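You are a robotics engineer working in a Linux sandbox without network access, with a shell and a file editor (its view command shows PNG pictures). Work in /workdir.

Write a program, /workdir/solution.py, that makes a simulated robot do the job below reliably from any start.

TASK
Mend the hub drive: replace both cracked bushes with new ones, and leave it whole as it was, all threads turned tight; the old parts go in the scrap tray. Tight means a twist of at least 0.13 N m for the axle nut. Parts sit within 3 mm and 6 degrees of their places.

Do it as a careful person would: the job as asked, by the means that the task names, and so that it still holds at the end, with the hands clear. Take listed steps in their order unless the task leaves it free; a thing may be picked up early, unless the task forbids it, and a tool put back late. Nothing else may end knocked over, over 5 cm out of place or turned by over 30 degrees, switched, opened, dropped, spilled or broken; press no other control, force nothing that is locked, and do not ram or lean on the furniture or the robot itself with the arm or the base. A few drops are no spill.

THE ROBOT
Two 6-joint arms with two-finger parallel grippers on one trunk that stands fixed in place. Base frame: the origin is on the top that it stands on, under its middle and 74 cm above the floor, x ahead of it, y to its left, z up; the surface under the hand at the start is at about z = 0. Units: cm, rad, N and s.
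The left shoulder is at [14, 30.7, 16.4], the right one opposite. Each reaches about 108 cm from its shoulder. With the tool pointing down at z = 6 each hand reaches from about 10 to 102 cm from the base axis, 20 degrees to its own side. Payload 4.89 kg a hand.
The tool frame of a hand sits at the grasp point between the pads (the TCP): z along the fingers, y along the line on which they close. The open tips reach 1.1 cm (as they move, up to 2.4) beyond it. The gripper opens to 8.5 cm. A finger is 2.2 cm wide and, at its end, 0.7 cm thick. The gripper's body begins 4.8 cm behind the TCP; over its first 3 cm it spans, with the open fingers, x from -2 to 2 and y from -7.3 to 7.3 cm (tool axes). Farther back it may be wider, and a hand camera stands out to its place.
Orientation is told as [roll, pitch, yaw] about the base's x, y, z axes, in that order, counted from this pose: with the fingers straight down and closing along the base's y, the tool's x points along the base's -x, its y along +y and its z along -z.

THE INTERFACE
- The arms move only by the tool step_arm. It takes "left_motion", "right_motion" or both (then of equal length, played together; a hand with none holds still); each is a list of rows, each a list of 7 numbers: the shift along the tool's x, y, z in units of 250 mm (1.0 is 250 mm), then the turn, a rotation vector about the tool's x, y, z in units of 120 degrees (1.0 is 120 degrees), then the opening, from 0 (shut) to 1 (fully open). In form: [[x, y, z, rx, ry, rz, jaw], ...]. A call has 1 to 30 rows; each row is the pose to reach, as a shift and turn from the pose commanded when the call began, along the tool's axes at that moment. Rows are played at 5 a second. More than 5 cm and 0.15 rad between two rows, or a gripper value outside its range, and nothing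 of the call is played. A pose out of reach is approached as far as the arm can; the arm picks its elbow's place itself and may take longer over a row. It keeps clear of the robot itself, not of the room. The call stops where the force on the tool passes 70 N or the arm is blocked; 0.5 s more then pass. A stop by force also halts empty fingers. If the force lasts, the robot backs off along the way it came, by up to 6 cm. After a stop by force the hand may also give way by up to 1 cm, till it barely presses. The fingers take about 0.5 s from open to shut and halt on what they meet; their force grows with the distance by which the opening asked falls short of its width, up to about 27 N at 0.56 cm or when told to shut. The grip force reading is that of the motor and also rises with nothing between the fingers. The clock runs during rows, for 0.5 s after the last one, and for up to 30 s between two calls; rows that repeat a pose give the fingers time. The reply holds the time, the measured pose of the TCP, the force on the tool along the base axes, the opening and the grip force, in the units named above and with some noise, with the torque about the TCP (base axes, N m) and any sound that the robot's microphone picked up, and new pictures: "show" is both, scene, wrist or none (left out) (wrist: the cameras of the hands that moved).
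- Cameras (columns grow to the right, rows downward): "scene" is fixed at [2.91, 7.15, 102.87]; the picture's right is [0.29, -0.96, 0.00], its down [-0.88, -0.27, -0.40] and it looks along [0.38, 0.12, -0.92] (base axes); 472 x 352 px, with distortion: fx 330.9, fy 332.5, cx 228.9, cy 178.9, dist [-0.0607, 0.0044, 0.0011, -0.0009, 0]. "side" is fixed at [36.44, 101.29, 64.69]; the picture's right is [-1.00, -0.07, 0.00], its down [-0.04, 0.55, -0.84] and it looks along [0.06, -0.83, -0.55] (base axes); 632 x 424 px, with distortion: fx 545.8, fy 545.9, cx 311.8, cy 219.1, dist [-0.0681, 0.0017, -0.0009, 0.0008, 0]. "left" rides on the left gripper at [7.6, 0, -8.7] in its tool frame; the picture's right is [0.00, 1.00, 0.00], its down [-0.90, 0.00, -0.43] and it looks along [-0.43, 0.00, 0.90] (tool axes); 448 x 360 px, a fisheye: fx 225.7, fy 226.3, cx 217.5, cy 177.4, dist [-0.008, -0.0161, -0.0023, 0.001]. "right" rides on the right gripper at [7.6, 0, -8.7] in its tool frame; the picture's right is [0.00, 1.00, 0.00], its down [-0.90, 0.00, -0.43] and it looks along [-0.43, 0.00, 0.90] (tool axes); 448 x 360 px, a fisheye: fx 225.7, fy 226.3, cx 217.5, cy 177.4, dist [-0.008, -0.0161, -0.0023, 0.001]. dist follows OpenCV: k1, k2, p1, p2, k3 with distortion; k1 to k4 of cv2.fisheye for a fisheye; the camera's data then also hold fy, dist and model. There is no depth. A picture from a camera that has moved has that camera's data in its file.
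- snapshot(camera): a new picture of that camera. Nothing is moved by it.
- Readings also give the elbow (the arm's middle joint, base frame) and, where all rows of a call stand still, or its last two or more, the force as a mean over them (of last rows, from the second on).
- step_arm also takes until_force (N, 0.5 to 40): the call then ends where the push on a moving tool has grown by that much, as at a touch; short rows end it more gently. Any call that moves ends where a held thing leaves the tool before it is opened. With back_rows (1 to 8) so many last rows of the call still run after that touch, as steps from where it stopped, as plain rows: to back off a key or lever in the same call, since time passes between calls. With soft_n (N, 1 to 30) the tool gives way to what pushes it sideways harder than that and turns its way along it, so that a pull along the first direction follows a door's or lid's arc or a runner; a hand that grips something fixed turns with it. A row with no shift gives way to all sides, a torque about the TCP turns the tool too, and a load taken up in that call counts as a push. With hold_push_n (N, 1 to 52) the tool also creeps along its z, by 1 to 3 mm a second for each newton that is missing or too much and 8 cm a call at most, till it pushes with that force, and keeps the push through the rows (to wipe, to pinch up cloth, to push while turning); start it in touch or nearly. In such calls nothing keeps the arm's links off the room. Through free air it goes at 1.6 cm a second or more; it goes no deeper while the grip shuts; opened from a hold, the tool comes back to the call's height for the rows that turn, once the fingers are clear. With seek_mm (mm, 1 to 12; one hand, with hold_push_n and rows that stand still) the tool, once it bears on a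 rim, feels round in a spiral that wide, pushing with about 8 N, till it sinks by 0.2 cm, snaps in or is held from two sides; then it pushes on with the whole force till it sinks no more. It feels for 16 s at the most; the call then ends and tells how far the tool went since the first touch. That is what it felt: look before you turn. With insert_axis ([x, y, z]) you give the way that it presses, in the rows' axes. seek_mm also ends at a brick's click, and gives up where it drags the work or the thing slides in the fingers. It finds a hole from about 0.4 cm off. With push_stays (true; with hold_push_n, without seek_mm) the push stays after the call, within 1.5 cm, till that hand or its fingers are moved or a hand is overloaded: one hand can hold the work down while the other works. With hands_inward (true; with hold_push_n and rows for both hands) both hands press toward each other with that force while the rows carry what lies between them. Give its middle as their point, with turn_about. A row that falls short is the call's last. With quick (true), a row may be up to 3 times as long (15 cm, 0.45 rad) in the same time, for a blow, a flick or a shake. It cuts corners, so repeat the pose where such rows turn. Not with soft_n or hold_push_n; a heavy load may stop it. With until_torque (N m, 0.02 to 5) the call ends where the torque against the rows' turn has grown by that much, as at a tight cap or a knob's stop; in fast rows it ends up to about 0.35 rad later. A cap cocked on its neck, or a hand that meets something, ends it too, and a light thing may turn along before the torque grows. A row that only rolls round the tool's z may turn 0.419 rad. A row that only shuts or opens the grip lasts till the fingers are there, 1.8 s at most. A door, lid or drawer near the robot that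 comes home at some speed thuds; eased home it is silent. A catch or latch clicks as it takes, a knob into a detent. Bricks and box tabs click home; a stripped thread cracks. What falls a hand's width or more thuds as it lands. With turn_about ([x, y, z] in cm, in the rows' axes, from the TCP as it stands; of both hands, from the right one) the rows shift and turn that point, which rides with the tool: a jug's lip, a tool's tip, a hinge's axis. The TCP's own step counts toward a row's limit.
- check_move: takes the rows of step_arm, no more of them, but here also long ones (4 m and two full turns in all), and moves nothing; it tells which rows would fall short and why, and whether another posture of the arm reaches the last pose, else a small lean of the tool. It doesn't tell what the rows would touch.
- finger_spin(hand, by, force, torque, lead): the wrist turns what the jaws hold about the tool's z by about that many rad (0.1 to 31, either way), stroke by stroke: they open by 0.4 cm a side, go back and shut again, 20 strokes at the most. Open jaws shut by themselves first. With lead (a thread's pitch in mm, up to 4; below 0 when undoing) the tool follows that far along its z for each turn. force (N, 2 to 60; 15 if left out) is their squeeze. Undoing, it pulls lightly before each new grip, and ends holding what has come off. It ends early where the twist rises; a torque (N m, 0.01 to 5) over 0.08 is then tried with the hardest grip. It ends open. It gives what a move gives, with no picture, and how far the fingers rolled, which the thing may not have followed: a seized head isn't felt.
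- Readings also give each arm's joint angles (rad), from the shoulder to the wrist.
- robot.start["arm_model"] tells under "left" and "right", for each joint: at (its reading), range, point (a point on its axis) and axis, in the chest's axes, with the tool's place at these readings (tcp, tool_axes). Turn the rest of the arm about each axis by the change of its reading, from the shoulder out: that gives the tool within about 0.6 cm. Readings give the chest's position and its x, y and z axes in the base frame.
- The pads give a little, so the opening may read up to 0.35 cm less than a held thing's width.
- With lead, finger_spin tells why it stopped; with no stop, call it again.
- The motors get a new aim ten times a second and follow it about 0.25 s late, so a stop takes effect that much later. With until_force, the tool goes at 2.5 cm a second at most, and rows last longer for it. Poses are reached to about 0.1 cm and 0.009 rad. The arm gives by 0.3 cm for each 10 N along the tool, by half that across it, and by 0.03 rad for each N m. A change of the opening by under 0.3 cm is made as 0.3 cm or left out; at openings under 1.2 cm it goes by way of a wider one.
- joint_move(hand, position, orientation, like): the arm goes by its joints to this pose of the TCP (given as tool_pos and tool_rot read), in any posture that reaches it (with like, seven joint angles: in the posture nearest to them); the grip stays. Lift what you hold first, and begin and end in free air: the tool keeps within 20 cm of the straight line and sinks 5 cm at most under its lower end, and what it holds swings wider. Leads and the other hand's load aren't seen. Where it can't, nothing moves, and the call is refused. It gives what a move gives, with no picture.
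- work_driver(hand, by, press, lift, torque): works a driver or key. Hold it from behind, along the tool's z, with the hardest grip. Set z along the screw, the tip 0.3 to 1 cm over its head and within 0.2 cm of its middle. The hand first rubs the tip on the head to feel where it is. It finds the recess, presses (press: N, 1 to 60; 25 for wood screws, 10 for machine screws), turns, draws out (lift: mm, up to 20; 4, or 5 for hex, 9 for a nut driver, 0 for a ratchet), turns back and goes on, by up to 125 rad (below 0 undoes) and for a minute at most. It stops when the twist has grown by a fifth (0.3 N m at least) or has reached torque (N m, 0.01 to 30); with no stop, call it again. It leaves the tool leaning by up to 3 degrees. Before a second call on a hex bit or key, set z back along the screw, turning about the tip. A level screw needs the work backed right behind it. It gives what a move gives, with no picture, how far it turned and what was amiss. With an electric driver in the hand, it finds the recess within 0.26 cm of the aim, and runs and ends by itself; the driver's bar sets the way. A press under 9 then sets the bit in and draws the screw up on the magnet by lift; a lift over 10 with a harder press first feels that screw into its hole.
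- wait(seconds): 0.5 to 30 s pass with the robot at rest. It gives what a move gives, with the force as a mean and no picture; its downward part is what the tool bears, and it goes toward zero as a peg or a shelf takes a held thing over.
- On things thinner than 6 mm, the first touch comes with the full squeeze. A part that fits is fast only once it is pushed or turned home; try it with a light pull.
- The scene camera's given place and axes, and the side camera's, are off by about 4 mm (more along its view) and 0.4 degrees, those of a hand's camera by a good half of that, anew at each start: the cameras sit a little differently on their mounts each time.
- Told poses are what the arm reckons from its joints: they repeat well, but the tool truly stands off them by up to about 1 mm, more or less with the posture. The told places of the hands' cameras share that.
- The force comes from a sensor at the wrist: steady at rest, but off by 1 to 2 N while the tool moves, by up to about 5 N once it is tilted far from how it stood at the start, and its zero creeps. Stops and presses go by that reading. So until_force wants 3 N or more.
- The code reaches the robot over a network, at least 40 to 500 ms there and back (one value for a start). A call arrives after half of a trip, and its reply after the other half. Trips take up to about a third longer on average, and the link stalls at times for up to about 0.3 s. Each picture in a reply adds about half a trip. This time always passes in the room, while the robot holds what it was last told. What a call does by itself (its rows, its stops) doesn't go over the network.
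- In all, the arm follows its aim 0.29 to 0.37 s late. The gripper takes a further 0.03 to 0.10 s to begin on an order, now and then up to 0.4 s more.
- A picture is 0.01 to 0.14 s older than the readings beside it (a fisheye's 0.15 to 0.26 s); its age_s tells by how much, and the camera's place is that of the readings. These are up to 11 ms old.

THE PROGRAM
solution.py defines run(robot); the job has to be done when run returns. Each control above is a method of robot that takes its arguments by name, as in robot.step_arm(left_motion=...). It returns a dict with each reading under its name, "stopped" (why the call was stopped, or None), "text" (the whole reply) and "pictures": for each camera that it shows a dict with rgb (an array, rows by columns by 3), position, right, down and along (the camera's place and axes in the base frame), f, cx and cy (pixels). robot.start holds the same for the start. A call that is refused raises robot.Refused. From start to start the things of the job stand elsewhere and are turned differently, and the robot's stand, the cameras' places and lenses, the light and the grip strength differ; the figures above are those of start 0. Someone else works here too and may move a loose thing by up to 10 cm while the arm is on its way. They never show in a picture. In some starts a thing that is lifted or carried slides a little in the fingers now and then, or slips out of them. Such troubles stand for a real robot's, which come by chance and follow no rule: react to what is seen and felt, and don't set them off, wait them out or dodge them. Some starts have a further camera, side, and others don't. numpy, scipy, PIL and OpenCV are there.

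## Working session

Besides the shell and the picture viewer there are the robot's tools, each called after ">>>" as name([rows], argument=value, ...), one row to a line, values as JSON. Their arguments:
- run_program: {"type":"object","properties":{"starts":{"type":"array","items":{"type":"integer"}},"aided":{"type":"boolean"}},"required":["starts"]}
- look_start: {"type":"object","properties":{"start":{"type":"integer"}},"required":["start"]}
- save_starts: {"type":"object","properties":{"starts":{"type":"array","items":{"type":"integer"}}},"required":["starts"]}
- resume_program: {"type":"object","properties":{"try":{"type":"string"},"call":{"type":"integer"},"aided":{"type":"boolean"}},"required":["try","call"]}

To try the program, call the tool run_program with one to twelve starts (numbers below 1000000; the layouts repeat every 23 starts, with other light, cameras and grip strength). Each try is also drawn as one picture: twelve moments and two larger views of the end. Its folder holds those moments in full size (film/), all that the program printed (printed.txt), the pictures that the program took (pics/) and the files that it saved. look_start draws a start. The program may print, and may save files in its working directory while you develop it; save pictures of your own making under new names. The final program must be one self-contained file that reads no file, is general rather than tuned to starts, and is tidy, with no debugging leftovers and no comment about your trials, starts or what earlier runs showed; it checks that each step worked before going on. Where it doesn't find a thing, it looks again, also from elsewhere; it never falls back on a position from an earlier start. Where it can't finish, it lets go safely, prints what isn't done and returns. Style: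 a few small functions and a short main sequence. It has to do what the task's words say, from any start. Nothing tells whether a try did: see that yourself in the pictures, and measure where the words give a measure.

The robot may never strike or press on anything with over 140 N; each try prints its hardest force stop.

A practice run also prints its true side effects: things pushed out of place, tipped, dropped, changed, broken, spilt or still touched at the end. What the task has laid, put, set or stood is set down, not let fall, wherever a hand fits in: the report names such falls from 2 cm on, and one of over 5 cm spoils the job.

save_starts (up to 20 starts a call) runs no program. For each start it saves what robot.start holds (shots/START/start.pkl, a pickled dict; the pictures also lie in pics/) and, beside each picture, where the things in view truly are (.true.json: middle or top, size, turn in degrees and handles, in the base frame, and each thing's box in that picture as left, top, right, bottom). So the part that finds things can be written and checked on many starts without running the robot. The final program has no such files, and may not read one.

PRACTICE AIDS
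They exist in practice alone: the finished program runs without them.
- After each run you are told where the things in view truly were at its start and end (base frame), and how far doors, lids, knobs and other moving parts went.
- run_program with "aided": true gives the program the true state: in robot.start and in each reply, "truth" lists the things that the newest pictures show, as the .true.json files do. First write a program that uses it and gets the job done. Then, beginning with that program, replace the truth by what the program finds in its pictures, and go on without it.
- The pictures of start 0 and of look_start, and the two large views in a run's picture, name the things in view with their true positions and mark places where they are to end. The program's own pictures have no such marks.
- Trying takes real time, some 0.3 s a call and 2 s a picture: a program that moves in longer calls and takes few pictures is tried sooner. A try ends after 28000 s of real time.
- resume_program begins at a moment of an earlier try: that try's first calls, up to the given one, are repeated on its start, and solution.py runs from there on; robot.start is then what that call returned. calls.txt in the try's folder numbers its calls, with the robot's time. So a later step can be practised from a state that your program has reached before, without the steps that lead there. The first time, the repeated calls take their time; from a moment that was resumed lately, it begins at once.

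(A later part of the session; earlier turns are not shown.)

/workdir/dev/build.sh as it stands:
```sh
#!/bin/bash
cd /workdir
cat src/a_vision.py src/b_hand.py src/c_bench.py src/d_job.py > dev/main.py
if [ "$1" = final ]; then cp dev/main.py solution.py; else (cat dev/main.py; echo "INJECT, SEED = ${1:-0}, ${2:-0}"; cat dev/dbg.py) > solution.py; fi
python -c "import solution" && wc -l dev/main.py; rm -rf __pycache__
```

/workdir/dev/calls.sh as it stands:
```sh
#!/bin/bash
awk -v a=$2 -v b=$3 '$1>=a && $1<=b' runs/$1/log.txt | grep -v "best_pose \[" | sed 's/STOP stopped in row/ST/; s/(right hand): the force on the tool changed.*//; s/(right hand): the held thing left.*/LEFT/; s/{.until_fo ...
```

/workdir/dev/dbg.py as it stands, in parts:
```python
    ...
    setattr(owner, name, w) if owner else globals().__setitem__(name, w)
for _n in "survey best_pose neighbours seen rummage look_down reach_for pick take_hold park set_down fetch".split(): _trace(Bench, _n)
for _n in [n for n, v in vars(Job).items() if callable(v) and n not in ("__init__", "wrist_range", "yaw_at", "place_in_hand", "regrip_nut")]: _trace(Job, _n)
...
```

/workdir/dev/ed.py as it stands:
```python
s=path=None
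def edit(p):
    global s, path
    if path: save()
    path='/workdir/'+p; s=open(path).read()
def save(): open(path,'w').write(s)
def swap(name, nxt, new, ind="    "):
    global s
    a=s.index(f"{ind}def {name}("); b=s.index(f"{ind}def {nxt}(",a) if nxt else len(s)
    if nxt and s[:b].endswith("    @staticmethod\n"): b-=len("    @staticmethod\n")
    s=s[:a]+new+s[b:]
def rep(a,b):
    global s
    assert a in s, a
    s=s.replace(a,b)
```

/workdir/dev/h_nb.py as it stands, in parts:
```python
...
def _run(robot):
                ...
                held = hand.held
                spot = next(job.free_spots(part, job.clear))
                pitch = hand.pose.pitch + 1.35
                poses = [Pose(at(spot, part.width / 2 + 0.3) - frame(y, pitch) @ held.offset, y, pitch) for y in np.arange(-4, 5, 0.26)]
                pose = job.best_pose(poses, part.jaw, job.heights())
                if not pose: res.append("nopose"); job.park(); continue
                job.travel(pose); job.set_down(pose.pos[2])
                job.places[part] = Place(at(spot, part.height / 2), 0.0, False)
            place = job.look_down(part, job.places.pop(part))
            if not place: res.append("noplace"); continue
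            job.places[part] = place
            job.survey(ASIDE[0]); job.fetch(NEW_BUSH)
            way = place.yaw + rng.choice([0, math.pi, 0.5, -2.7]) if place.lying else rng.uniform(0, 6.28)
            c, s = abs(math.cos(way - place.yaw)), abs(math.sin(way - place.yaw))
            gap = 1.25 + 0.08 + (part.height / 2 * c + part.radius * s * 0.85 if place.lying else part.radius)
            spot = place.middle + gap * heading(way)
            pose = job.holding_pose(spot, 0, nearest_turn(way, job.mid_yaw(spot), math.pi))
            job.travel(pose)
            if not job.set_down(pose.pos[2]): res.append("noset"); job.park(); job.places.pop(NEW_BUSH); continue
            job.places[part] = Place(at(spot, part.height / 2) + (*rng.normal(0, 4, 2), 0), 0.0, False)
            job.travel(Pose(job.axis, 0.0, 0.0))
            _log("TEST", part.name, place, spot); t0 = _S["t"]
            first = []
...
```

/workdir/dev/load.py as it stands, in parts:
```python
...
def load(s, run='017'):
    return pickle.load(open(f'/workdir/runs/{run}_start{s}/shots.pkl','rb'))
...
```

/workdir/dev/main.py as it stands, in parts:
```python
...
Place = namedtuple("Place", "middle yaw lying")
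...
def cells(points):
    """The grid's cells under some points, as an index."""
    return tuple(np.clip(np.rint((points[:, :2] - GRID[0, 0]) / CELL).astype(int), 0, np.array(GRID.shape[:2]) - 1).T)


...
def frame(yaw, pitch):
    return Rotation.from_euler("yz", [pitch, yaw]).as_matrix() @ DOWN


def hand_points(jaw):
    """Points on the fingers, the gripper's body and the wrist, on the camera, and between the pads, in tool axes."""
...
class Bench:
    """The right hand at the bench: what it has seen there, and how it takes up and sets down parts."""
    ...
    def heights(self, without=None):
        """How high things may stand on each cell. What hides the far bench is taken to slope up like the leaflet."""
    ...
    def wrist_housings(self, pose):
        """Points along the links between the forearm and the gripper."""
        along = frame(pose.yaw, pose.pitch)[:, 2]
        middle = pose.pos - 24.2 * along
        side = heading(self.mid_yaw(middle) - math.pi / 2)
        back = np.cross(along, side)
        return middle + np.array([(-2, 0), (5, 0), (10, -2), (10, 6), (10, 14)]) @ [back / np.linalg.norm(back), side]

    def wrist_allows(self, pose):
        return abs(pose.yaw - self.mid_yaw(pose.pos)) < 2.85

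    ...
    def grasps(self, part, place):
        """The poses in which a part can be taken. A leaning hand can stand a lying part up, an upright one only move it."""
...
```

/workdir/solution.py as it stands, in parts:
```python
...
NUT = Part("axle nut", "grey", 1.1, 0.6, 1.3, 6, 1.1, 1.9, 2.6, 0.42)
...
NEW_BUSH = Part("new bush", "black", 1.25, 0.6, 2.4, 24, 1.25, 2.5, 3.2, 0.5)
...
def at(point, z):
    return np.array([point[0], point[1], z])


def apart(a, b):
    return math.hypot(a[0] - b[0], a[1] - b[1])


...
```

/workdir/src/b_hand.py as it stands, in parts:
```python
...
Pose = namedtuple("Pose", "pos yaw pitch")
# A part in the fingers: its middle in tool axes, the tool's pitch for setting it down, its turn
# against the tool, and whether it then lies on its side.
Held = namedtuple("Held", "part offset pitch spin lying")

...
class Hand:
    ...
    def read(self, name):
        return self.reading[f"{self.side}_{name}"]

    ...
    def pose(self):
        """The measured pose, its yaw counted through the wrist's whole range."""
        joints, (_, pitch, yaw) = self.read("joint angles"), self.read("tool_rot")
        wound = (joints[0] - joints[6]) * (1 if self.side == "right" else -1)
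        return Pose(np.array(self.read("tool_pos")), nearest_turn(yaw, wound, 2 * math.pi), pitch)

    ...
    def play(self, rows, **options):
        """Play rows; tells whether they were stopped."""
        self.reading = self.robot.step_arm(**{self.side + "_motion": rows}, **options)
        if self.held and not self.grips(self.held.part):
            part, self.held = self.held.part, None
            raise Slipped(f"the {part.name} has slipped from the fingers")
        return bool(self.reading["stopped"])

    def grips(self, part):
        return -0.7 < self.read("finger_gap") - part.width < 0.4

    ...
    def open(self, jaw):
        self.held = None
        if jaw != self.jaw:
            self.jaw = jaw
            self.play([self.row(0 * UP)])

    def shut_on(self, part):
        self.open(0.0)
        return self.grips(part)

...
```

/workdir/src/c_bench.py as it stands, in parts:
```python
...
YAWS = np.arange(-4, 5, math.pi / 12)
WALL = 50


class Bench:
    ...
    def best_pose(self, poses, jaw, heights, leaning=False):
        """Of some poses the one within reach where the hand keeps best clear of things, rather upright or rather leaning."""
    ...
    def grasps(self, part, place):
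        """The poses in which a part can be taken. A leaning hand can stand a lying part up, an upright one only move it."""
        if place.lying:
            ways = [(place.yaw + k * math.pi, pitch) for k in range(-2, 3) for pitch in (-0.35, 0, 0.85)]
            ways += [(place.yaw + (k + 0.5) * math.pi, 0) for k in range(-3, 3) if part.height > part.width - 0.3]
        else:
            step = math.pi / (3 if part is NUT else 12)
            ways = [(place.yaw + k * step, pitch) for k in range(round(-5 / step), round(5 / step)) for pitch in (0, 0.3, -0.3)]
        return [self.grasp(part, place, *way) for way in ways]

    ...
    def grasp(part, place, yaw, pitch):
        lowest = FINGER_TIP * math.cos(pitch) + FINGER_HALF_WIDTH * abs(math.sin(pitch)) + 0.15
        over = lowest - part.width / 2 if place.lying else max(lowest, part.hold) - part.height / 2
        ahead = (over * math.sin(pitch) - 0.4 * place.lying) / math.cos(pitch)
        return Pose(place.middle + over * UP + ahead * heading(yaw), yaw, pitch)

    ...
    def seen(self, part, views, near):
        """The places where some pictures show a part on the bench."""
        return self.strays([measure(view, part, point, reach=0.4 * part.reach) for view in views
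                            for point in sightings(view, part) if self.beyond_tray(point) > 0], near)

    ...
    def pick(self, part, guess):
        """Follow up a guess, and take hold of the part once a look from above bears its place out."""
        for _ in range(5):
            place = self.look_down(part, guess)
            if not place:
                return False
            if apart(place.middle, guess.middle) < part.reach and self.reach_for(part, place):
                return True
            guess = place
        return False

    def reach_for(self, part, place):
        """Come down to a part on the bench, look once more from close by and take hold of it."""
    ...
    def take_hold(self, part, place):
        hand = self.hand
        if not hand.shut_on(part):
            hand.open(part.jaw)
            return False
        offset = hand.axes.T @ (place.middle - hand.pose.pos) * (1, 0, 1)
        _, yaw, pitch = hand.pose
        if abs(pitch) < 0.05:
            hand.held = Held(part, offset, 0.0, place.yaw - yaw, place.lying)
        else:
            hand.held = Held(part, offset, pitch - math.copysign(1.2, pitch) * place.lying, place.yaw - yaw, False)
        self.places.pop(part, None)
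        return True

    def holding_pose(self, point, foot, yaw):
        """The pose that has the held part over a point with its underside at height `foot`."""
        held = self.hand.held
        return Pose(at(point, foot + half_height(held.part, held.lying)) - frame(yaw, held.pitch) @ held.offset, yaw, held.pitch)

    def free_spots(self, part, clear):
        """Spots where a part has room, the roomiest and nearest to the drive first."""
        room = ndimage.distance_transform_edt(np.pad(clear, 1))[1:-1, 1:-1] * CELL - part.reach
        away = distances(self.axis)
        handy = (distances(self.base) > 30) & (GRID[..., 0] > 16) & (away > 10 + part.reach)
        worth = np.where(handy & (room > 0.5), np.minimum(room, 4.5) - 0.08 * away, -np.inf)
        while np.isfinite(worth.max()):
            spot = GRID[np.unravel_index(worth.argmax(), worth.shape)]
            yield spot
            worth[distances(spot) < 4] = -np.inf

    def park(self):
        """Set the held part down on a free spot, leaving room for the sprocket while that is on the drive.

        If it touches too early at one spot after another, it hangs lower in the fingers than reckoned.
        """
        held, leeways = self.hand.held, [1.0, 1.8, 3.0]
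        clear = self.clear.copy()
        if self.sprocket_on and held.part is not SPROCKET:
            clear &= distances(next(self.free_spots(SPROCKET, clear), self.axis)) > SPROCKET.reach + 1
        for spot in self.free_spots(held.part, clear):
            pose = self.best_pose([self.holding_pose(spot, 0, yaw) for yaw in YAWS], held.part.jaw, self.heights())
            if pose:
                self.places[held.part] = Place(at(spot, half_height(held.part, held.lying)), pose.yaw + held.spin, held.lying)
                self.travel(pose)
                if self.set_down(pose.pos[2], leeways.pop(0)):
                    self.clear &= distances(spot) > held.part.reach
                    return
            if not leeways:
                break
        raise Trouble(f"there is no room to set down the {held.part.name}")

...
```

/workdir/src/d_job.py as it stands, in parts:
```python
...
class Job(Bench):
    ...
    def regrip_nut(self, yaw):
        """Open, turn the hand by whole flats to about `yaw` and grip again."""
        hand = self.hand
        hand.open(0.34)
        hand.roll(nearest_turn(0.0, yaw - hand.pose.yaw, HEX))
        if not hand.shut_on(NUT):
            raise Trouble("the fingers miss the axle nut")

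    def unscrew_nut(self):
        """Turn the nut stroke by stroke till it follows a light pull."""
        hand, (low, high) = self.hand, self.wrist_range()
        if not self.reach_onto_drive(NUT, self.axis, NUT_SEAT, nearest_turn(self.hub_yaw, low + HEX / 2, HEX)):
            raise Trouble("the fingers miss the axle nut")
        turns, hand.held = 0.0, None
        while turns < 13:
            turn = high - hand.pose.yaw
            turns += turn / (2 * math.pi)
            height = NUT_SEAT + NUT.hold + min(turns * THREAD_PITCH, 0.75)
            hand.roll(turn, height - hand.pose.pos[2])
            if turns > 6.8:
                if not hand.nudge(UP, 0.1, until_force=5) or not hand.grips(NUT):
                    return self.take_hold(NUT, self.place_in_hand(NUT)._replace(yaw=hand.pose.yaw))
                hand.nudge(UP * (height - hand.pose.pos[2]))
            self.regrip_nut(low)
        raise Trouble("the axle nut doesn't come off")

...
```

```bash
cd /workdir && PYTHONPATH=dev:$PYTHONPATH python - <<'EOF'
from ed import *
edit('src/b_hand.py')
rep('''# A part in the fingers: its middle in tool axes, the tool's pitch for setting it down, its turn
# against the tool, and whether it then lies on its side.
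Held = namedtuple("Held", "part offset pitch spin lying")''','''# A part in the fingers: its width between them, its middle in tool axes, the tool's pitch for setting it
# down, its turn against the tool, and whether it then lies on its side.
Held = namedtuple("Held", "part width offset pitch spin lying")''')
rep('''not self.grips(self.held.part):''','''not self.grips(self.held.width):''')
rep('''    def grips(self, part):
        return -0.7 < self.read("finger_gap") - part.width < 0.4''','''    def grips(self, width):
        return -0.7 < self.read("finger_gap") - width < 0.4''')
rep('''    def shut_on(self, part):
        self.open(0.0)
        return self.grips(part)''','''    def shut_on(self, width):
        self.open(0.0)
        return self.grips(width)''')
save()
edit('src/c_bench.py')
rep('''            ways += [(place.yaw + (k + 0.5) * math.pi, 0) for k in range(-3, 3) if part.height > part.width - 0.3]
''','''            ways += [(place.yaw + (k + 0.5) * math.pi, 0) for k in range(-3, 3)]
''')
rep('''        if not hand.shut_on(part):
            hand.open(part.jaw)
            return False
''','''        width = part.height if place.lying and abs(math.sin(place.yaw - hand.pose.yaw)) > 0.7 else part.width
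        if not hand.shut_on(width):
            hand.open(part.jaw)
            return False
''')
rep('''Held(part, offset, 0.0,''','''Held(part, width, offset, 0.0,''')
rep('''Held(part, offset, pitch -''','''Held(part, width, offset, pitch -''')
save()
edit('src/d_job.py')
rep('''if not hand.shut_on(NUT):''','''if not hand.shut_on(NUT.width):''')
rep('''not hand.grips(NUT):''','''not hand.grips(NUT.width):''')
rep('''        hand.shut_on(NUT)
''','''        hand.shut_on(NUT.width)
''')
save()
EOF
grep -n "shut_on\|grips(" src/*.py; dev/build.sh; python dev/t_nb.py
sed -i 's/rng.choice(\[0, math.pi, 0.5, -2.7\])/rng.choice([0, math.pi, 0.5, -2.7, 1.57, -1.57, 1.1])/; s/gap = 1.25 + 0.08 +/gap = 1.25 + 0.2 +/; s/part.radius \* s \* 0.85/part.radius * s * (0.85 + 0.15 * s)/; s/job.places.pop(part))/job.places.pop(part, None) or Place(at(hand.pose.pos, 0.65), 0.0, False))/' dev/h_nb.py; cat dev/h_nb.py >> solution.py
```

```text
src/b_hand.py:60:        if self.held and not self.grips(self.held.width):
src/b_hand.py:65:    def grips(self, width):
src/b_hand.py:117:    def shut_on(self, width):
src/b_hand.py:119:        return self.grips(width)
src/c_bench.py:274:        if not hand.shut_on(width):
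src/d_job.py:82:        if not hand.shut_on(NUT.width):
src/d_job.py:97:                if not hand.nudge(UP, 0.1, until_force=5) or not hand.grips(NUT.width):
src/d_job.py:298:        hand.shut_on(NUT.width)
1071 dev/main.py
('axle nut', 0, 'hit') 2
('axle nut', 0, 'ok') 38
('axle nut', 1, 'cover') 1
('axle nut', 1, 'hit') 4
('axle nut', 1, 'ok') 35
('new bush', 0, 'ok') 40
('new bush', 1, 'hit') 4
('new bush', 1, 'ok') 36
('spacer', 0, 'hit') 1
('spacer', 0, 'ok') 39
('spacer', 1, 'hit') 7
('spacer', 1, 'ok') 33
```

>>> run_program(starts=[131,132,133,134], aided=true)

```text
start 131: the program ran to its end; ended at 685 s after 370 calls; force stops 0; side effects: none; picture: runs/039_start131/film.png
truly, at the start (base frame, cm): new bush middle [20.9, -14.7, 1.2], turned 68.0 degrees; new bush middle [20.6, -6.9, 1.2], turned -125.0 degrees; chain sprocket middle [31.5, 8.0, 9.5], turned -90.0 degrees; axle spacer middle [31.5, 8.0, 11.9], turned -90.0 degrees; axle nut middle [31.5, 8.0, 13.2], turned -90.0 degrees; scrap top [23.0, 22.1, 0.4], turned -85.0 degrees; leaflet middle [56.8, 6.5, 13.3], turned -92.0 degrees
truly, at the end (base frame, cm): new bush middle [20.9, -14.7, 1.2], turned 68.0 degrees; new bush middle [44.7, 21.2, 1.2], turned -15.0 degrees; chain sprocket middle [31.5, 8.1, 9.5], turned -90.0 degrees; axle spacer middle [19.6, 8.1, 0.7], turned -93.0 degrees; axle nut middle [41.6, -2.0, 0.7], turned 130.0 degrees; scrap top [23.0, 22.1, 0.4], turned -85.0 degrees; leaflet middle [57.1, 6.4, 13.3], turned -93.0 degrees; blue lead middle [28.6, -39.0, 0.3]; blue plug middle [39.4, -36.6, 0.7], turned -90.0 degrees; scrap tray middle [23.0, 22.1, 1.8], turned -85.0 degrees; blue plug middle [39.4, -41.4, 0.7], turned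 -90.0 degrees
noset; noset; cer u 19s g2.41 b0.2; nut u 51s g1.91 b6.9
injected 0 slips 0

start 132: the program ran to its end; ended at 921 s after 523 calls; force stops 0; side effects: none; picture: runs/039_start132/film.png
truly, at the start (base frame, cm): new bush middle [20.3, -26.7, 1.2], turned -86.0 degrees; new bush middle [23.2, -15.3, 1.2], turned -29.0 degrees; chain sprocket middle [31.5, 3.0, 9.5], turned -90.0 degrees; axle spacer middle [31.5, 3.0, 11.9], turned -90.0 degrees; axle nut middle [31.5, 3.0, 13.2], turned -90.0 degrees; scrap top [16.1, -4.1, 0.4], turned 101.0 degrees; leaflet middle [58.6, 16.7, 13.3], turned -94.0 degrees; blue plug middle [39.4, -41.6, 0.7], turned -90.0 degrees; blue plug middle [39.4, -46.4, 0.7], turned -90.0 degrees; wiring chart middle [64.5, -65.0, 21.8], turned -90.0 degrees
truly, at the end (base frame, cm): new bush middle [20.3, -26.7, 1.2], turned -86.0 degrees; new bush middle [34.6, -10.8, 1.2], turned 158.0 degrees; chain sprocket middle [31.5, 3.0, 9.5], turned -90.0 degrees; axle spacer middle [42.8, -6.1, 0.7], turned -36.0 degrees; axle nut middle [42.9, 9.7, 0.7], turned -154.0 degrees; scrap top [16.1, -4.1, 0.4], turned 101.0 degrees; scrap tray middle [16.1, -4.1, 1.8], turned 101.0 degrees
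nut lLu 86s g1.88 b0.0; nut Uu 54s g1.88 b1.0; cer Uu 50s g2.31 b0.1; nut lLu 88s g1.88 b0.4
injected 0 slips 0

start 133: the program ran to its end; ended at 759 s after 413 calls; force stops 0; side effects: none; picture: runs/039_start133/film.png
truly, at the start (base frame, cm): new bush middle [20.9, -11.7, 1.2], turned 105.0 degrees; new bush middle [39.2, -16.3, 1.2], turned 161.0 degrees; chain sprocket middle [31.5, 13.0, 9.5], turned -90.0 degrees; axle spacer middle [31.5, 13.0, 11.9], turned -90.0 degrees; axle nut middle [31.5, 13.0, 13.2], turned -90.0 degrees; scrap top [18.6, 15.8, 0.4], turned -77.0 degrees; leaflet middle [60.1, 6.7, 13.3], turned -101.0 degrees
truly, at the end (base frame, cm): new bush middle [24.4, 1.4, 1.2], turned -43.0 degrees; new bush middle [39.2, -16.3, 1.2], turned 161.0 degrees; chain sprocket middle [31.5, 13.0, 9.5], turned -90.0 degrees; axle spacer middle [31.7, 1.2, 1.2], turned 25.0 degrees; axle nut middle [40.1, 10.8, 1.0], turned 146.0 degrees; scrap top [18.6, 15.8, 0.4], turned -77.0 degrees; scrap tray middle [18.6, 15.8, 1.8], turned -77.0 degrees; leaflet middle [60.1, 6.7, 13.3], turned -101.0 degrees
nut LUu 116s g1.91 b0.4; noset; noset; noset
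injected 0 slips 0

start 134: the program ran to its end; ended at 1335 s after 693 calls; force stops 0; side effects: none; picture: runs/039_start134/film.png
truly, at the start (base frame, cm): new bush middle [18.3, -18.6, 1.2], turned -35.0 degrees; new bush middle [25.8, -9.1, 1.2], turned -3.0 degrees; chain sprocket middle [31.5, 8.0, 9.5], turned -90.0 degrees; axle spacer middle [31.5, 8.0, 11.9], turned -90.0 degrees; axle nut middle [31.5, 8.0, 13.2], turned -90.0 degrees; scrap top [20.4, 24.0, 0.4], turned -106.0 degrees; leaflet middle [55.7, 0.6, 13.3], turned -82.0 degrees; scrap tray middle [20.4, 24.0, 1.8], turned -106.0 degrees
truly, at the end (base frame, cm): new bush middle [18.3, -18.6, 1.2], turned -35.0 degrees; new bush middle [34.0, 20.8, 1.2], turned 152.0 degrees; chain sprocket middle [31.5, 8.0, 9.5], turned -90.0 degrees; axle spacer middle [42.1, 17.6, 1.2], turned -17.0 degrees; axle nut middle [31.5, 20.3, 0.7], turned -22.0 degrees; scrap top [20.1, 24.0, 0.4], turned -106.0 degrees; scrap tray middle [20.1, 24.0, 1.8], turned -106.0 degrees
noset; noset; cer Slipped; nut Lost
injected 0 slips 1
```

```bash
cd /workdir; ls runs | tail -3; grep -n "TEST\|RESULT\|take_hold\|left the tool\|! " runs/039_start134/log.txt | cut -c1-170 | awk '$2>180' | head -40
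```

```text
039_start132
039_start133
039_start134
301: 183   350    > take_hold new bush Pl([20.01  8.07  1.2 ],-0.05,False)
303: 184   351    < take_hold True
357: 214   410   > take_hold spacer Pl([41.56 -4.94  0.65],-0.30,False)
359: 215   411   < take_hold True
424: 253   469    > take_hold new bush Pl([31.48 20.52  1.2 ],-0.01,False)
426: 254   470    < take_hold True
440: 263   500 TEST spacer Place(middle=array([20.05,  6.37,  1.2 ]), yaw=np.float64(1.4800000000000002), lying=True) [17.69  7.86  1.2 ]
495: 287   533    > take_hold spacer Pl([20.22  6.26  1.2 ],1.47,True)
497: 288   534    < take_hold True
533: 305   567    > take_hold spacer Pl([31.43 19.69  1.2 ],0.16,True)
535: 306   568    < take_hold True
571: 323   599    > take_hold spacer Pl([38.05 19.49  1.2 ],-0.13,True)
573: 324   600    < take_hold True
609: 341   631    > take_hold spacer Pl([31.2 19.6  1.2],-0.11,True)
611: 342   632    < take_hold True
647: 359   663    > take_hold spacer Pl([37.77 19.47  1.2 ],-0.11,True)
649: 360   664    < take_hold True
655: 362   666   . r [37.81, 19.86, 17.39] [0.0, 0.002, -1.654] F [-0.1, 0.3, -0.2] Tz 0.0 gap 0.0  STOP stopped in row 9 (right hand): the held thing left the tool; the 
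656: 362   666  ! park Slipped the spacer has slipped from the fingers
657: 362   666 ! fetch Slipped the spacer has slipped from the fingers
658: 362   666 RESULT FAIL the spacer has slipped from the fingers
696: 382   699   > take_hold axle nut Pl([32.1  -3.82  0.95],-1.10,True)
698: 383   700   < take_hold True
761: 418   758    > take_hold new bush Pl([17.57  7.76  1.2 ],0.00,False)
763: 419   759    < take_hold True
776: 427   780 TEST axle nut Place(middle=array([31.66, 20.08,  0.65]), yaw=np.float64(0.14), lying=False) [34.09 20.85  0.65]
1307: 692  1323 ! fetch Lost no axle nut is to be found where it can be taken up
1308: 692  1323 RESULT FAIL no axle nut is to be found where it can be taken up
```

```bash
cd /workdir && dev/calls.sh 039_start134 288 342 170 | grep "best_pose\|check\|take_hold s\|TRUE\|neighbours \[" | head -40; echo ....; dev/calls.sh 039_start134 427 480 170 | grep -v "PIC" | grep -v "^ *[0-9]* [0-9]* \. r.*gap [0-9.]* *$" | head -70
```

```text
 289 534 < best_pose Po([31.42 19.93 2.51],-1.38,0.00)
 296 552 < best_pose Po([31.5 19.5 3.2],-1.63,0)
 299 556 . TRUE axle spacer (31.3, 19.7, 1.2) 101.0 90
 299 556 < neighbours [Pl([32.06 -3.87 0.95],-1.16,True),Pl([17.58 7.93 1.2 ],0.00,False)]
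 300 556 < best_pose Po([31.33 20.1 2.55],-1.39,0)
 305 567 > take_hold spacer Pl([31.43 19.69 1.2 ],0.16,True)
 307 568 < best_pose Po([38.03 19.91 2.56],-1.64,0.00)
 314 584 < best_pose Po([38. 19.5 3.2],-1.66,0)
 317 588 . TRUE axle spacer (38.0, 19.5, 1.2) 86.0 90
 317 588 < neighbours [Pl([32.06 -3.87 0.95],-1.16,True),Pl([17.62 7.95 1.2 ],0.00,False)]
 318 588 < best_pose Po([38.14 19.92 2.55],-1.67,0)
 323 599 > take_hold spacer Pl([38.05 19.49 1.2 ],-0.13,True)
 325 600 < best_pose Po([31.28 19.9 2.57],-1.64,0.00)
 332 616 < best_pose Po([31.25 19.5 3.2 ],-1.67,0)
 335 620 . TRUE axle spacer (31.1, 19.6, 1.2) 86.0 90
 335 620 < neighbours [Pl([32.06 -3.87 0.95],-1.16,True),Pl([17.58 7.94 1.2 ],0.00,False)]
 336 620 < best_pose Po([31.35 19.99 2.55],-1.65,0)
 341 631 > take_hold spacer Pl([31.2 19.6 1.2],-0.11,True)
....
 427 780 TEST axle nut Place(middle=array([31.66, 20.08, 0.65]), yaw=np.float64(0.14), lying=False) [34.09 20.85 0.65]
 427 780 > fetch axle nut
 427 780 > pick axle nut Pl([29.94 15.65 0.65],0.00,False)
 427 780 > look_down axle nut Pl([29.94 15.65 0.65],0.00,False)
 428 780 < best_pose Po([29.62 16.22 2.77],-1.05,-0.30)
 431 784 . TRUE new bush (34.0, 21.0, 1.2) 152.0 0
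 431 784 > seen axle nut [view] [29.94 15.65 0.65]
 431 784 < seen [Pl([31.58 20.18 0.65],1.02,False)]
 431 784 < look_down Pl([31.58 20.18 0.65],-0.03,False)
 431 784 > look_down axle nut Pl([31.58 20.18 0.65],-0.03,False)
 432 784 < best_pose Po([31.58 20.18 2.6 ],1.02,0)
 434 789 < look_down Pl([31.63 20.29 0.65],0.12,False)
 434 789 > reach_for axle nut Pl([31.63 20.29 0.65],0.12,False)
 434 789 > neighbours Pl([31.63 20.29 0.65],0.12,False)
 434 789 > seen new bush [view] [31.63 20.29 0.65]
 434 789 < seen [Pl([34.03 20.84 1.2 ],0.00,False)]
 434 789 < neighbours [Pl([37.81 19.86 0.65],0.00,False),Pl([34.03 20.84 1.2 ],0.00,False)]
 435 789 < best_pose Po([31.63 20.29 2.6 ],1.17,0)
 437 797 . r [31.63, 20.23, 5.83] [0.004, 0.002, 1.164] F [-0.4, 0.2, 0.3] Tz 0.02 gap 3.6 uf6 
 438 797 fit axle nut [Pl([31.59 20.23 0.65],0.12,False),0.91] from Pl([31.63 20.29 0.65],0.12,False)
 440 800 . r [31.64, 20.24, 4.66] [-0.003, -0.005, 1.173] F [0.1, 0.1, 1.5] Tz 0.01 gap 3.6 uf6 ST 5 
 440 800 < reach_for False
 440 800 > look_down axle nut Pl([31.63 20.29 0.65],0.12,False)
 441 800 < best_pose Po([31.24 20.82 2.77],2.21,0.30)
 444 805 < look_down Pl([31.55 20.23 0.65],0.12,False)
 444 805 > reach_for axle nut Pl([31.55 20.23 0.65],0.12,False)
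 444 805 > neighbours Pl([31.55 20.23 0.65],0.12,False)
 444 805 > seen new bush [view] [31.55 20.23 0.65]
 444 805 < seen [Pl([34.07 20.88 1.2 ],0.00,False),Pl([ 18.07 -18.68 1.2 ],0.00,False)]
 444 805 < neighbours [Pl([37.81 19.86 0.65],0.00,False),Pl([34.07 20.88 1.2 ],0.00,False),Pl([ 18.07 -18.68 1.2 ],0.00,False)]
 445 805 < best_pose Po([31.55 20.23 2.6 ],3.26,0)
 447 814 . r [31.52, 20.36, 5.91] [0.007, 0.002, -3.018] F [0.9, 2.6, 1.9] Tz 0.07 gap 3.55 uf6 
 448 814 . TRUE chain sprocket (31.5, 8.0, 9.5) -90.0 2
 448 814 . TRUE new bush (28.9, 10.6, 7.9) -90.0 0
 448 814 fit axle nut [Pl([31.48 20.26 0.65],0.16,False),0.92] from Pl([31.55 20.23 0.65],0.12,False)
 450 817 . r [31.47, 20.37, 5.69] [0.01, -0.002, -2.986] F [-0.7, 5.6, 1.0] Tz -0.02 gap 3.52 uf6 ST 3 
 450 817 < reach_for False
 450 817 > look_down axle nut Pl([31.55 20.23 0.65],0.12,False)
 451 817 < best_pose Po([31.16 20.76 2.77],2.21,0.30)
 454 822 < look_down Pl([31.54 20.23 0.65],0.12,False)
 454 822 > reach_for axle nut Pl([31.54 20.23 0.65],0.12,False)
 454 822 > neighbours Pl([31.54 20.23 0.65],0.12,False)
 454 822 > seen new bush [view] [31.54 20.23 0.65]
 454 822 < seen [Pl([34.05 20.87 1.2 ],0.00,False),Pl([ 18.07 -18.74 1.2 ],0.00,False)]
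 454 822 < neighbours [Pl([37.81 19.86 0.65],0.00,False),Pl([34.05 20.87 1.2 ],0.00,False),Pl([ 18.07 -18.74 1.2 ],0.00,False)]
 455 822 < best_pose Po([31.15 20.75 2.77],2.21,0.30)
 457 829 . r [31.19, 20.8, 5.96] [-0.002, 0.297, 2.211] F [0.2, 1.2, 0.3] Tz -0.03 gap 3.6 uf6 
 458 829 fit axle nut [Pl([31.54 20.25 0.65],0.12,False),0.80] from Pl([31.54 20.23 0.65],0.12,False)
 460 832 . r [31.09, 20.72, 4.58] [-0.002, 0.305, 2.213] F [0.2, 1.7, 1.8] Tz -0.02 gap 3.6 uf6 ST 5 
 460 832 < reach_for False
 460 832 > look_down axle nut Pl([31.54 20.23 0.65],0.12,False)
 461 832 < best_pose Po([32.19 20.31 2.77],0.12,0.30)
 464 839 . TRUE new bush (34.0, 20.9, 1.2) 152.0 0
 464 839 < look_down Pl([31.6 20.21 0.65],0.14,False)
 464 839 > reach_for axle nut Pl([31.6 20.21 0.65],0.14,False)
 464 839 > neighbours Pl([31.6 20.21 0.65],0.14,False)
 464 839 > seen new bush [view] [31.6 20.21 0.65]
 464 839 < seen [Pl([34.05 20.87 1.2 ],0.00,False),Pl([ 18.26 -18.22 1.2 ],0.00,False)]
 464 839 < neighbours [Pl([37.81 19.86 0.65],0.00,False),Pl([34.05 20.87 1.2 ],0.00,False),Pl([ 18.26 -18.22 1.2 ],0.00,False)]
 465 839 < best_pose Po([31.6 20.21 2.6 ],1.19,0)
 467 848 . r [31.62, 20.28, 5.78] [-0.002, -0.001, 1.183] F [-0.5, 0.4, 0.4] Tz 0.03 gap 3.6 uf6 
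 468 848 . TRUE cracked bush (34.0, 10.5, 7.9) -90.0 0
 468 848 fit axle nut [Pl([31.6 20.21 0.65],0.14,False),0.91] from Pl([31.6 20.21 0.65],0.14,False)
 470 851 . r [31.59, 20.15, 4.64] [-0.003, -0.002, 1.192] F [0.2, 0.2, 1.4] Tz 0.02 gap 3.6 uf6 ST 5 
 470 851 < reach_for False
 470 851 < pick False
 470 851 > survey [0. 0. 0.]
 480 866 < tray_in [[20.36 24.08 0. ],[0.29 0.96 0. ]]
 480 866 < tray_in [[20.19 24.12 0. ],[0.28 0.96 0. ]]
 480 866 > seen axle nut [view,view,view,view] [29.94 15.65 0.65]
```

```bash
cd /workdir && PYTHONPATH=dev:$PYTHONPATH python - <<'EOF'
from ed import *
edit('src/c_bench.py')
rep('''            if apart(place.middle, guess.middle) < part.reach and self.reach_for(part, place):
                return True
            guess = place
        return False
''','''            if apart(place.middle, guess.middle) < part.reach and not self.make_way(part, place) and self.reach_for(part, place):
                return True
            guess = place
        return False

    def make_way(self, part, place):
        """Take away a new bush that stands against another part; tells whether one was moved."""
        for bush in self.seen(NEW_BUSH, [self.view], place.middle):
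            if part is not NEW_BUSH and 1.1 < apart(bush.middle, place.middle) < 3.4:
                self.places[part] = place
                if moved := self.pick(NEW_BUSH, bush):
                    self.park()
                del self.places[part]
                return moved
        return False
''')
rep('''    def free_spots(self, part, clear):
        """Spots where a part has room, the roomiest and nearest to the drive first."""
''','''    def free_spots(self, part, clear, lying=False):
        """Spots where a part has room, the roomiest and nearest to the drive first. Standing a part up takes more."""
''')
rep('''(away > 10 + part.reach)''','''(away > 10 + part.reach + 6 * lying)''')
rep('''        for spot in self.free_spots(held.part, clear):
''','''        for spot in self.free_spots(held.part, clear, held.lying):
''')
save()
EOF
sed -i 's/"survey best_pose neighbours/"survey best_pose make_way neighbours/' dev/dbg.py; dev/build.sh && cat dev/h_nb.py >> solution.py; sed -n '/def park/,/def set_down/p' src/c_bench.py
```

```text
1082 dev/main.py
    def park(self):
        """Set the held part down on a free spot, leaving room for the sprocket while that is on the drive.

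        If it touches too early at one spot after another, it hangs lower in the fingers than reckoned.
        """
        held, leeways = self.hand.held, [1.0, 1.8, 3.0]
        clear = self.clear.copy()
        if self.sprocket_on and held.part is not SPROCKET:
            clear &= distances(next(self.free_spots(SPROCKET, clear), self.axis)) > SPROCKET.reach + 1
        for spot in self.free_spots(held.part, clear, held.lying):
            pose = self.best_pose([self.holding_pose(spot, 0, yaw) for yaw in YAWS], held.part.jaw, self.heights())
            if pose:
                self.places[held.part] = Place(at(spot, half_height(held.part, held.lying)), pose.yaw + held.spin, held.lying)
                self.travel(pose)
                if self.set_down(pose.pos[2], leeways.pop(0)):
                    self.clear &= distances(spot) > held.part.reach
                    return
            if not leeways:
                break
        raise Trouble(f"there is no room to set down the {held.part.name}")

    def set_down(self, z, leeway=1.0):
```

>>> run_program(starts=[134,132,135,136], aided=true)

```text
start 134: the program ran to its end; ended at 502 s after 291 calls; force stops 0; side effects: none; picture: runs/040_start134/film.png
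truly, at the start (base frame, cm): new bush middle [18.3, -18.6, 1.2], turned -35.0 degrees; new bush middle [25.8, -9.1, 1.2], turned -3.0 degrees; chain sprocket middle [31.5, 8.0, 9.5], turned -90.0 degrees; axle spacer middle [31.5, 8.0, 11.9], turned -90.0 degrees; axle nut middle [31.5, 8.0, 13.2], turned -90.0 degrees; scrap top [20.4, 24.0, 0.4], turned -106.0 degrees; leaflet middle [55.7, 0.6, 13.3], turned -82.0 degrees; scrap tray middle [20.4, 24.0, 1.8], turned -106.0 degrees
truly, at the end (base frame, cm): new bush middle [18.3, -18.6, 1.2], turned -35.0 degrees; new bush middle [40.7, -2.7, 1.2], turned -88.0 degrees; chain sprocket middle [31.5, 8.0, 9.5], turned -90.0 degrees; axle spacer middle [10.5, 12.9, 1.2], turned 116.0 degrees; axle nut middle [24.3, 8.0, 1.0], turned -162.0 degrees; scrap top [20.4, 24.0, 0.4], turned -106.0 degrees; scrap tray middle [20.4, 24.0, 1.8], turned -106.0 degrees; leaflet middle [55.7, 0.6, 13.3], turned -82.0 degrees
nut Slipped; noplace; cer Slipped; nut Slipped
injected 0 slips 3

start 132: the program ran to its end; ended at 1249 s after 688 calls; force stops 0; side effects: none; picture: runs/040_start132/film.png
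truly, at the start (base frame, cm): new bush middle [20.3, -26.7, 1.2], turned -86.0 degrees; new bush middle [23.2, -15.3, 1.2], turned -29.0 degrees; chain sprocket middle [31.5, 3.0, 9.5], turned -90.0 degrees; axle spacer middle [31.5, 3.0, 11.9], turned -90.0 degrees; axle nut middle [31.5, 3.0, 13.2], turned -90.0 degrees; scrap top [16.1, -4.1, 0.4], turned 101.0 degrees; leaflet middle [58.6, 16.7, 13.3], turned -94.0 degrees; blue plug middle [39.4, -41.6, 0.7], turned -90.0 degrees; blue plug middle [39.4, -46.4, 0.7], turned -90.0 degrees; wiring chart middle [64.5, -65.0, 21.8], turned -90.0 degrees
truly, at the end (base frame, cm): new bush middle [20.3, -26.7, 1.2], turned -86.0 degrees; new bush middle [33.0, 14.5, 1.2], turned -14.0 degrees; chain sprocket middle [31.4, 3.0, 9.5], turned -90.0 degrees; axle spacer middle [20.0, 8.8, 0.7], turned -79.0 degrees; axle nut middle [43.0, 3.3, 0.7], turned 56.0 degrees; scrap top [16.1, -4.1, 0.4], turned 101.0 degrees; scrap tray middle [16.1, -4.1, 1.8], turned 101.0 degrees
nut uLu 91s g1.88 b45.8; nut uu 58s g1.91 b46.3; cer uu 56s g2.31 b42.0; nopick
injected 0 slips 0

start 135: the program ran to its end; ended at 1041 s after 526 calls; force stops 0; side effects: none; picture: runs/040_start135/film.png
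truly, at the start (base frame, cm): new bush middle [35.9, -18.0, 1.2], turned 89.0 degrees; new bush middle [45.4, -1.9, 1.2], turned -175.0 degrees; chain sprocket middle [31.5, 3.0, 9.5], turned -90.0 degrees; axle spacer middle [31.5, 3.0, 11.9], turned -90.0 degrees; axle nut middle [31.5, 3.0, 13.2], turned -90.0 degrees; scrap top [18.0, 22.0, 0.4], turned -112.0 degrees; leaflet middle [62.5, 11.8, 13.3], turned -85.0 degrees
truly, at the end (base frame, cm): new bush middle [35.9, -18.0, 1.2], turned 89.0 degrees; new bush middle [43.6, -0.4, 1.2], turned 135.0 degrees; chain sprocket middle [31.5, 2.9, 9.5], turned -90.0 degrees; axle spacer middle [19.5, 3.0, 0.7], turned 146.0 degrees; axle nut middle [26.8, -13.4, 1.0], turned -50.0 degrees; scrap top [18.0, 22.0, 0.4], turned -112.0 degrees; blue plug middle [39.4, -41.6, 0.7], turned -90.0 degrees; blue lead middle [28.6, -44.0, 0.3]
noset; noset; cer uu 62s g2.33 b11.0; nut Lost
injected 0 slips 0

start 136: the program ran to its end; ended at 957 s after 493 calls; force stops 0; side effects: none; picture: runs/040_start136/film.png
truly, at the start (base frame, cm): new bush middle [21.4, 0.3, 1.2], turned -91.0 degrees; new bush middle [32.9, -16.3, 1.2], turned -97.0 degrees; chain sprocket middle [31.5, 3.0, 9.5], turned -90.0 degrees; axle spacer middle [31.5, 3.0, 11.9], turned -90.0 degrees; axle nut middle [31.5, 3.0, 13.2], turned -90.0 degrees; scrap top [30.7, 22.5, 0.4], turned -90.0 degrees; leaflet middle [58.3, 13.6, 13.3], turned -108.0 degrees; blue plug middle [39.4, -41.6, 0.7], turned -90.0 degrees
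truly, at the end (base frame, cm): new bush middle [20.0, -4.0, 1.2], turned 109.0 degrees; new bush middle [32.9, -16.3, 1.2], turned -97.0 degrees; chain sprocket middle [31.6, 3.1, 9.5], turned -90.0 degrees; axle spacer middle [33.9, -8.8, 0.7], turned -19.0 degrees; axle nut middle [26.6, -9.1, 1.0], turned -156.0 degrees; scrap top [30.7, 22.5, 0.4], turned -90.0 degrees; scrap tray middle [30.7, 22.5, 1.8], turned -90.0 degrees
nut ULu 132s g1.93 b9.6; nut uu 80s g1.88 b6.2; cer uu 60s g2.32 b35.3; noset
injected 0 slips 0
```

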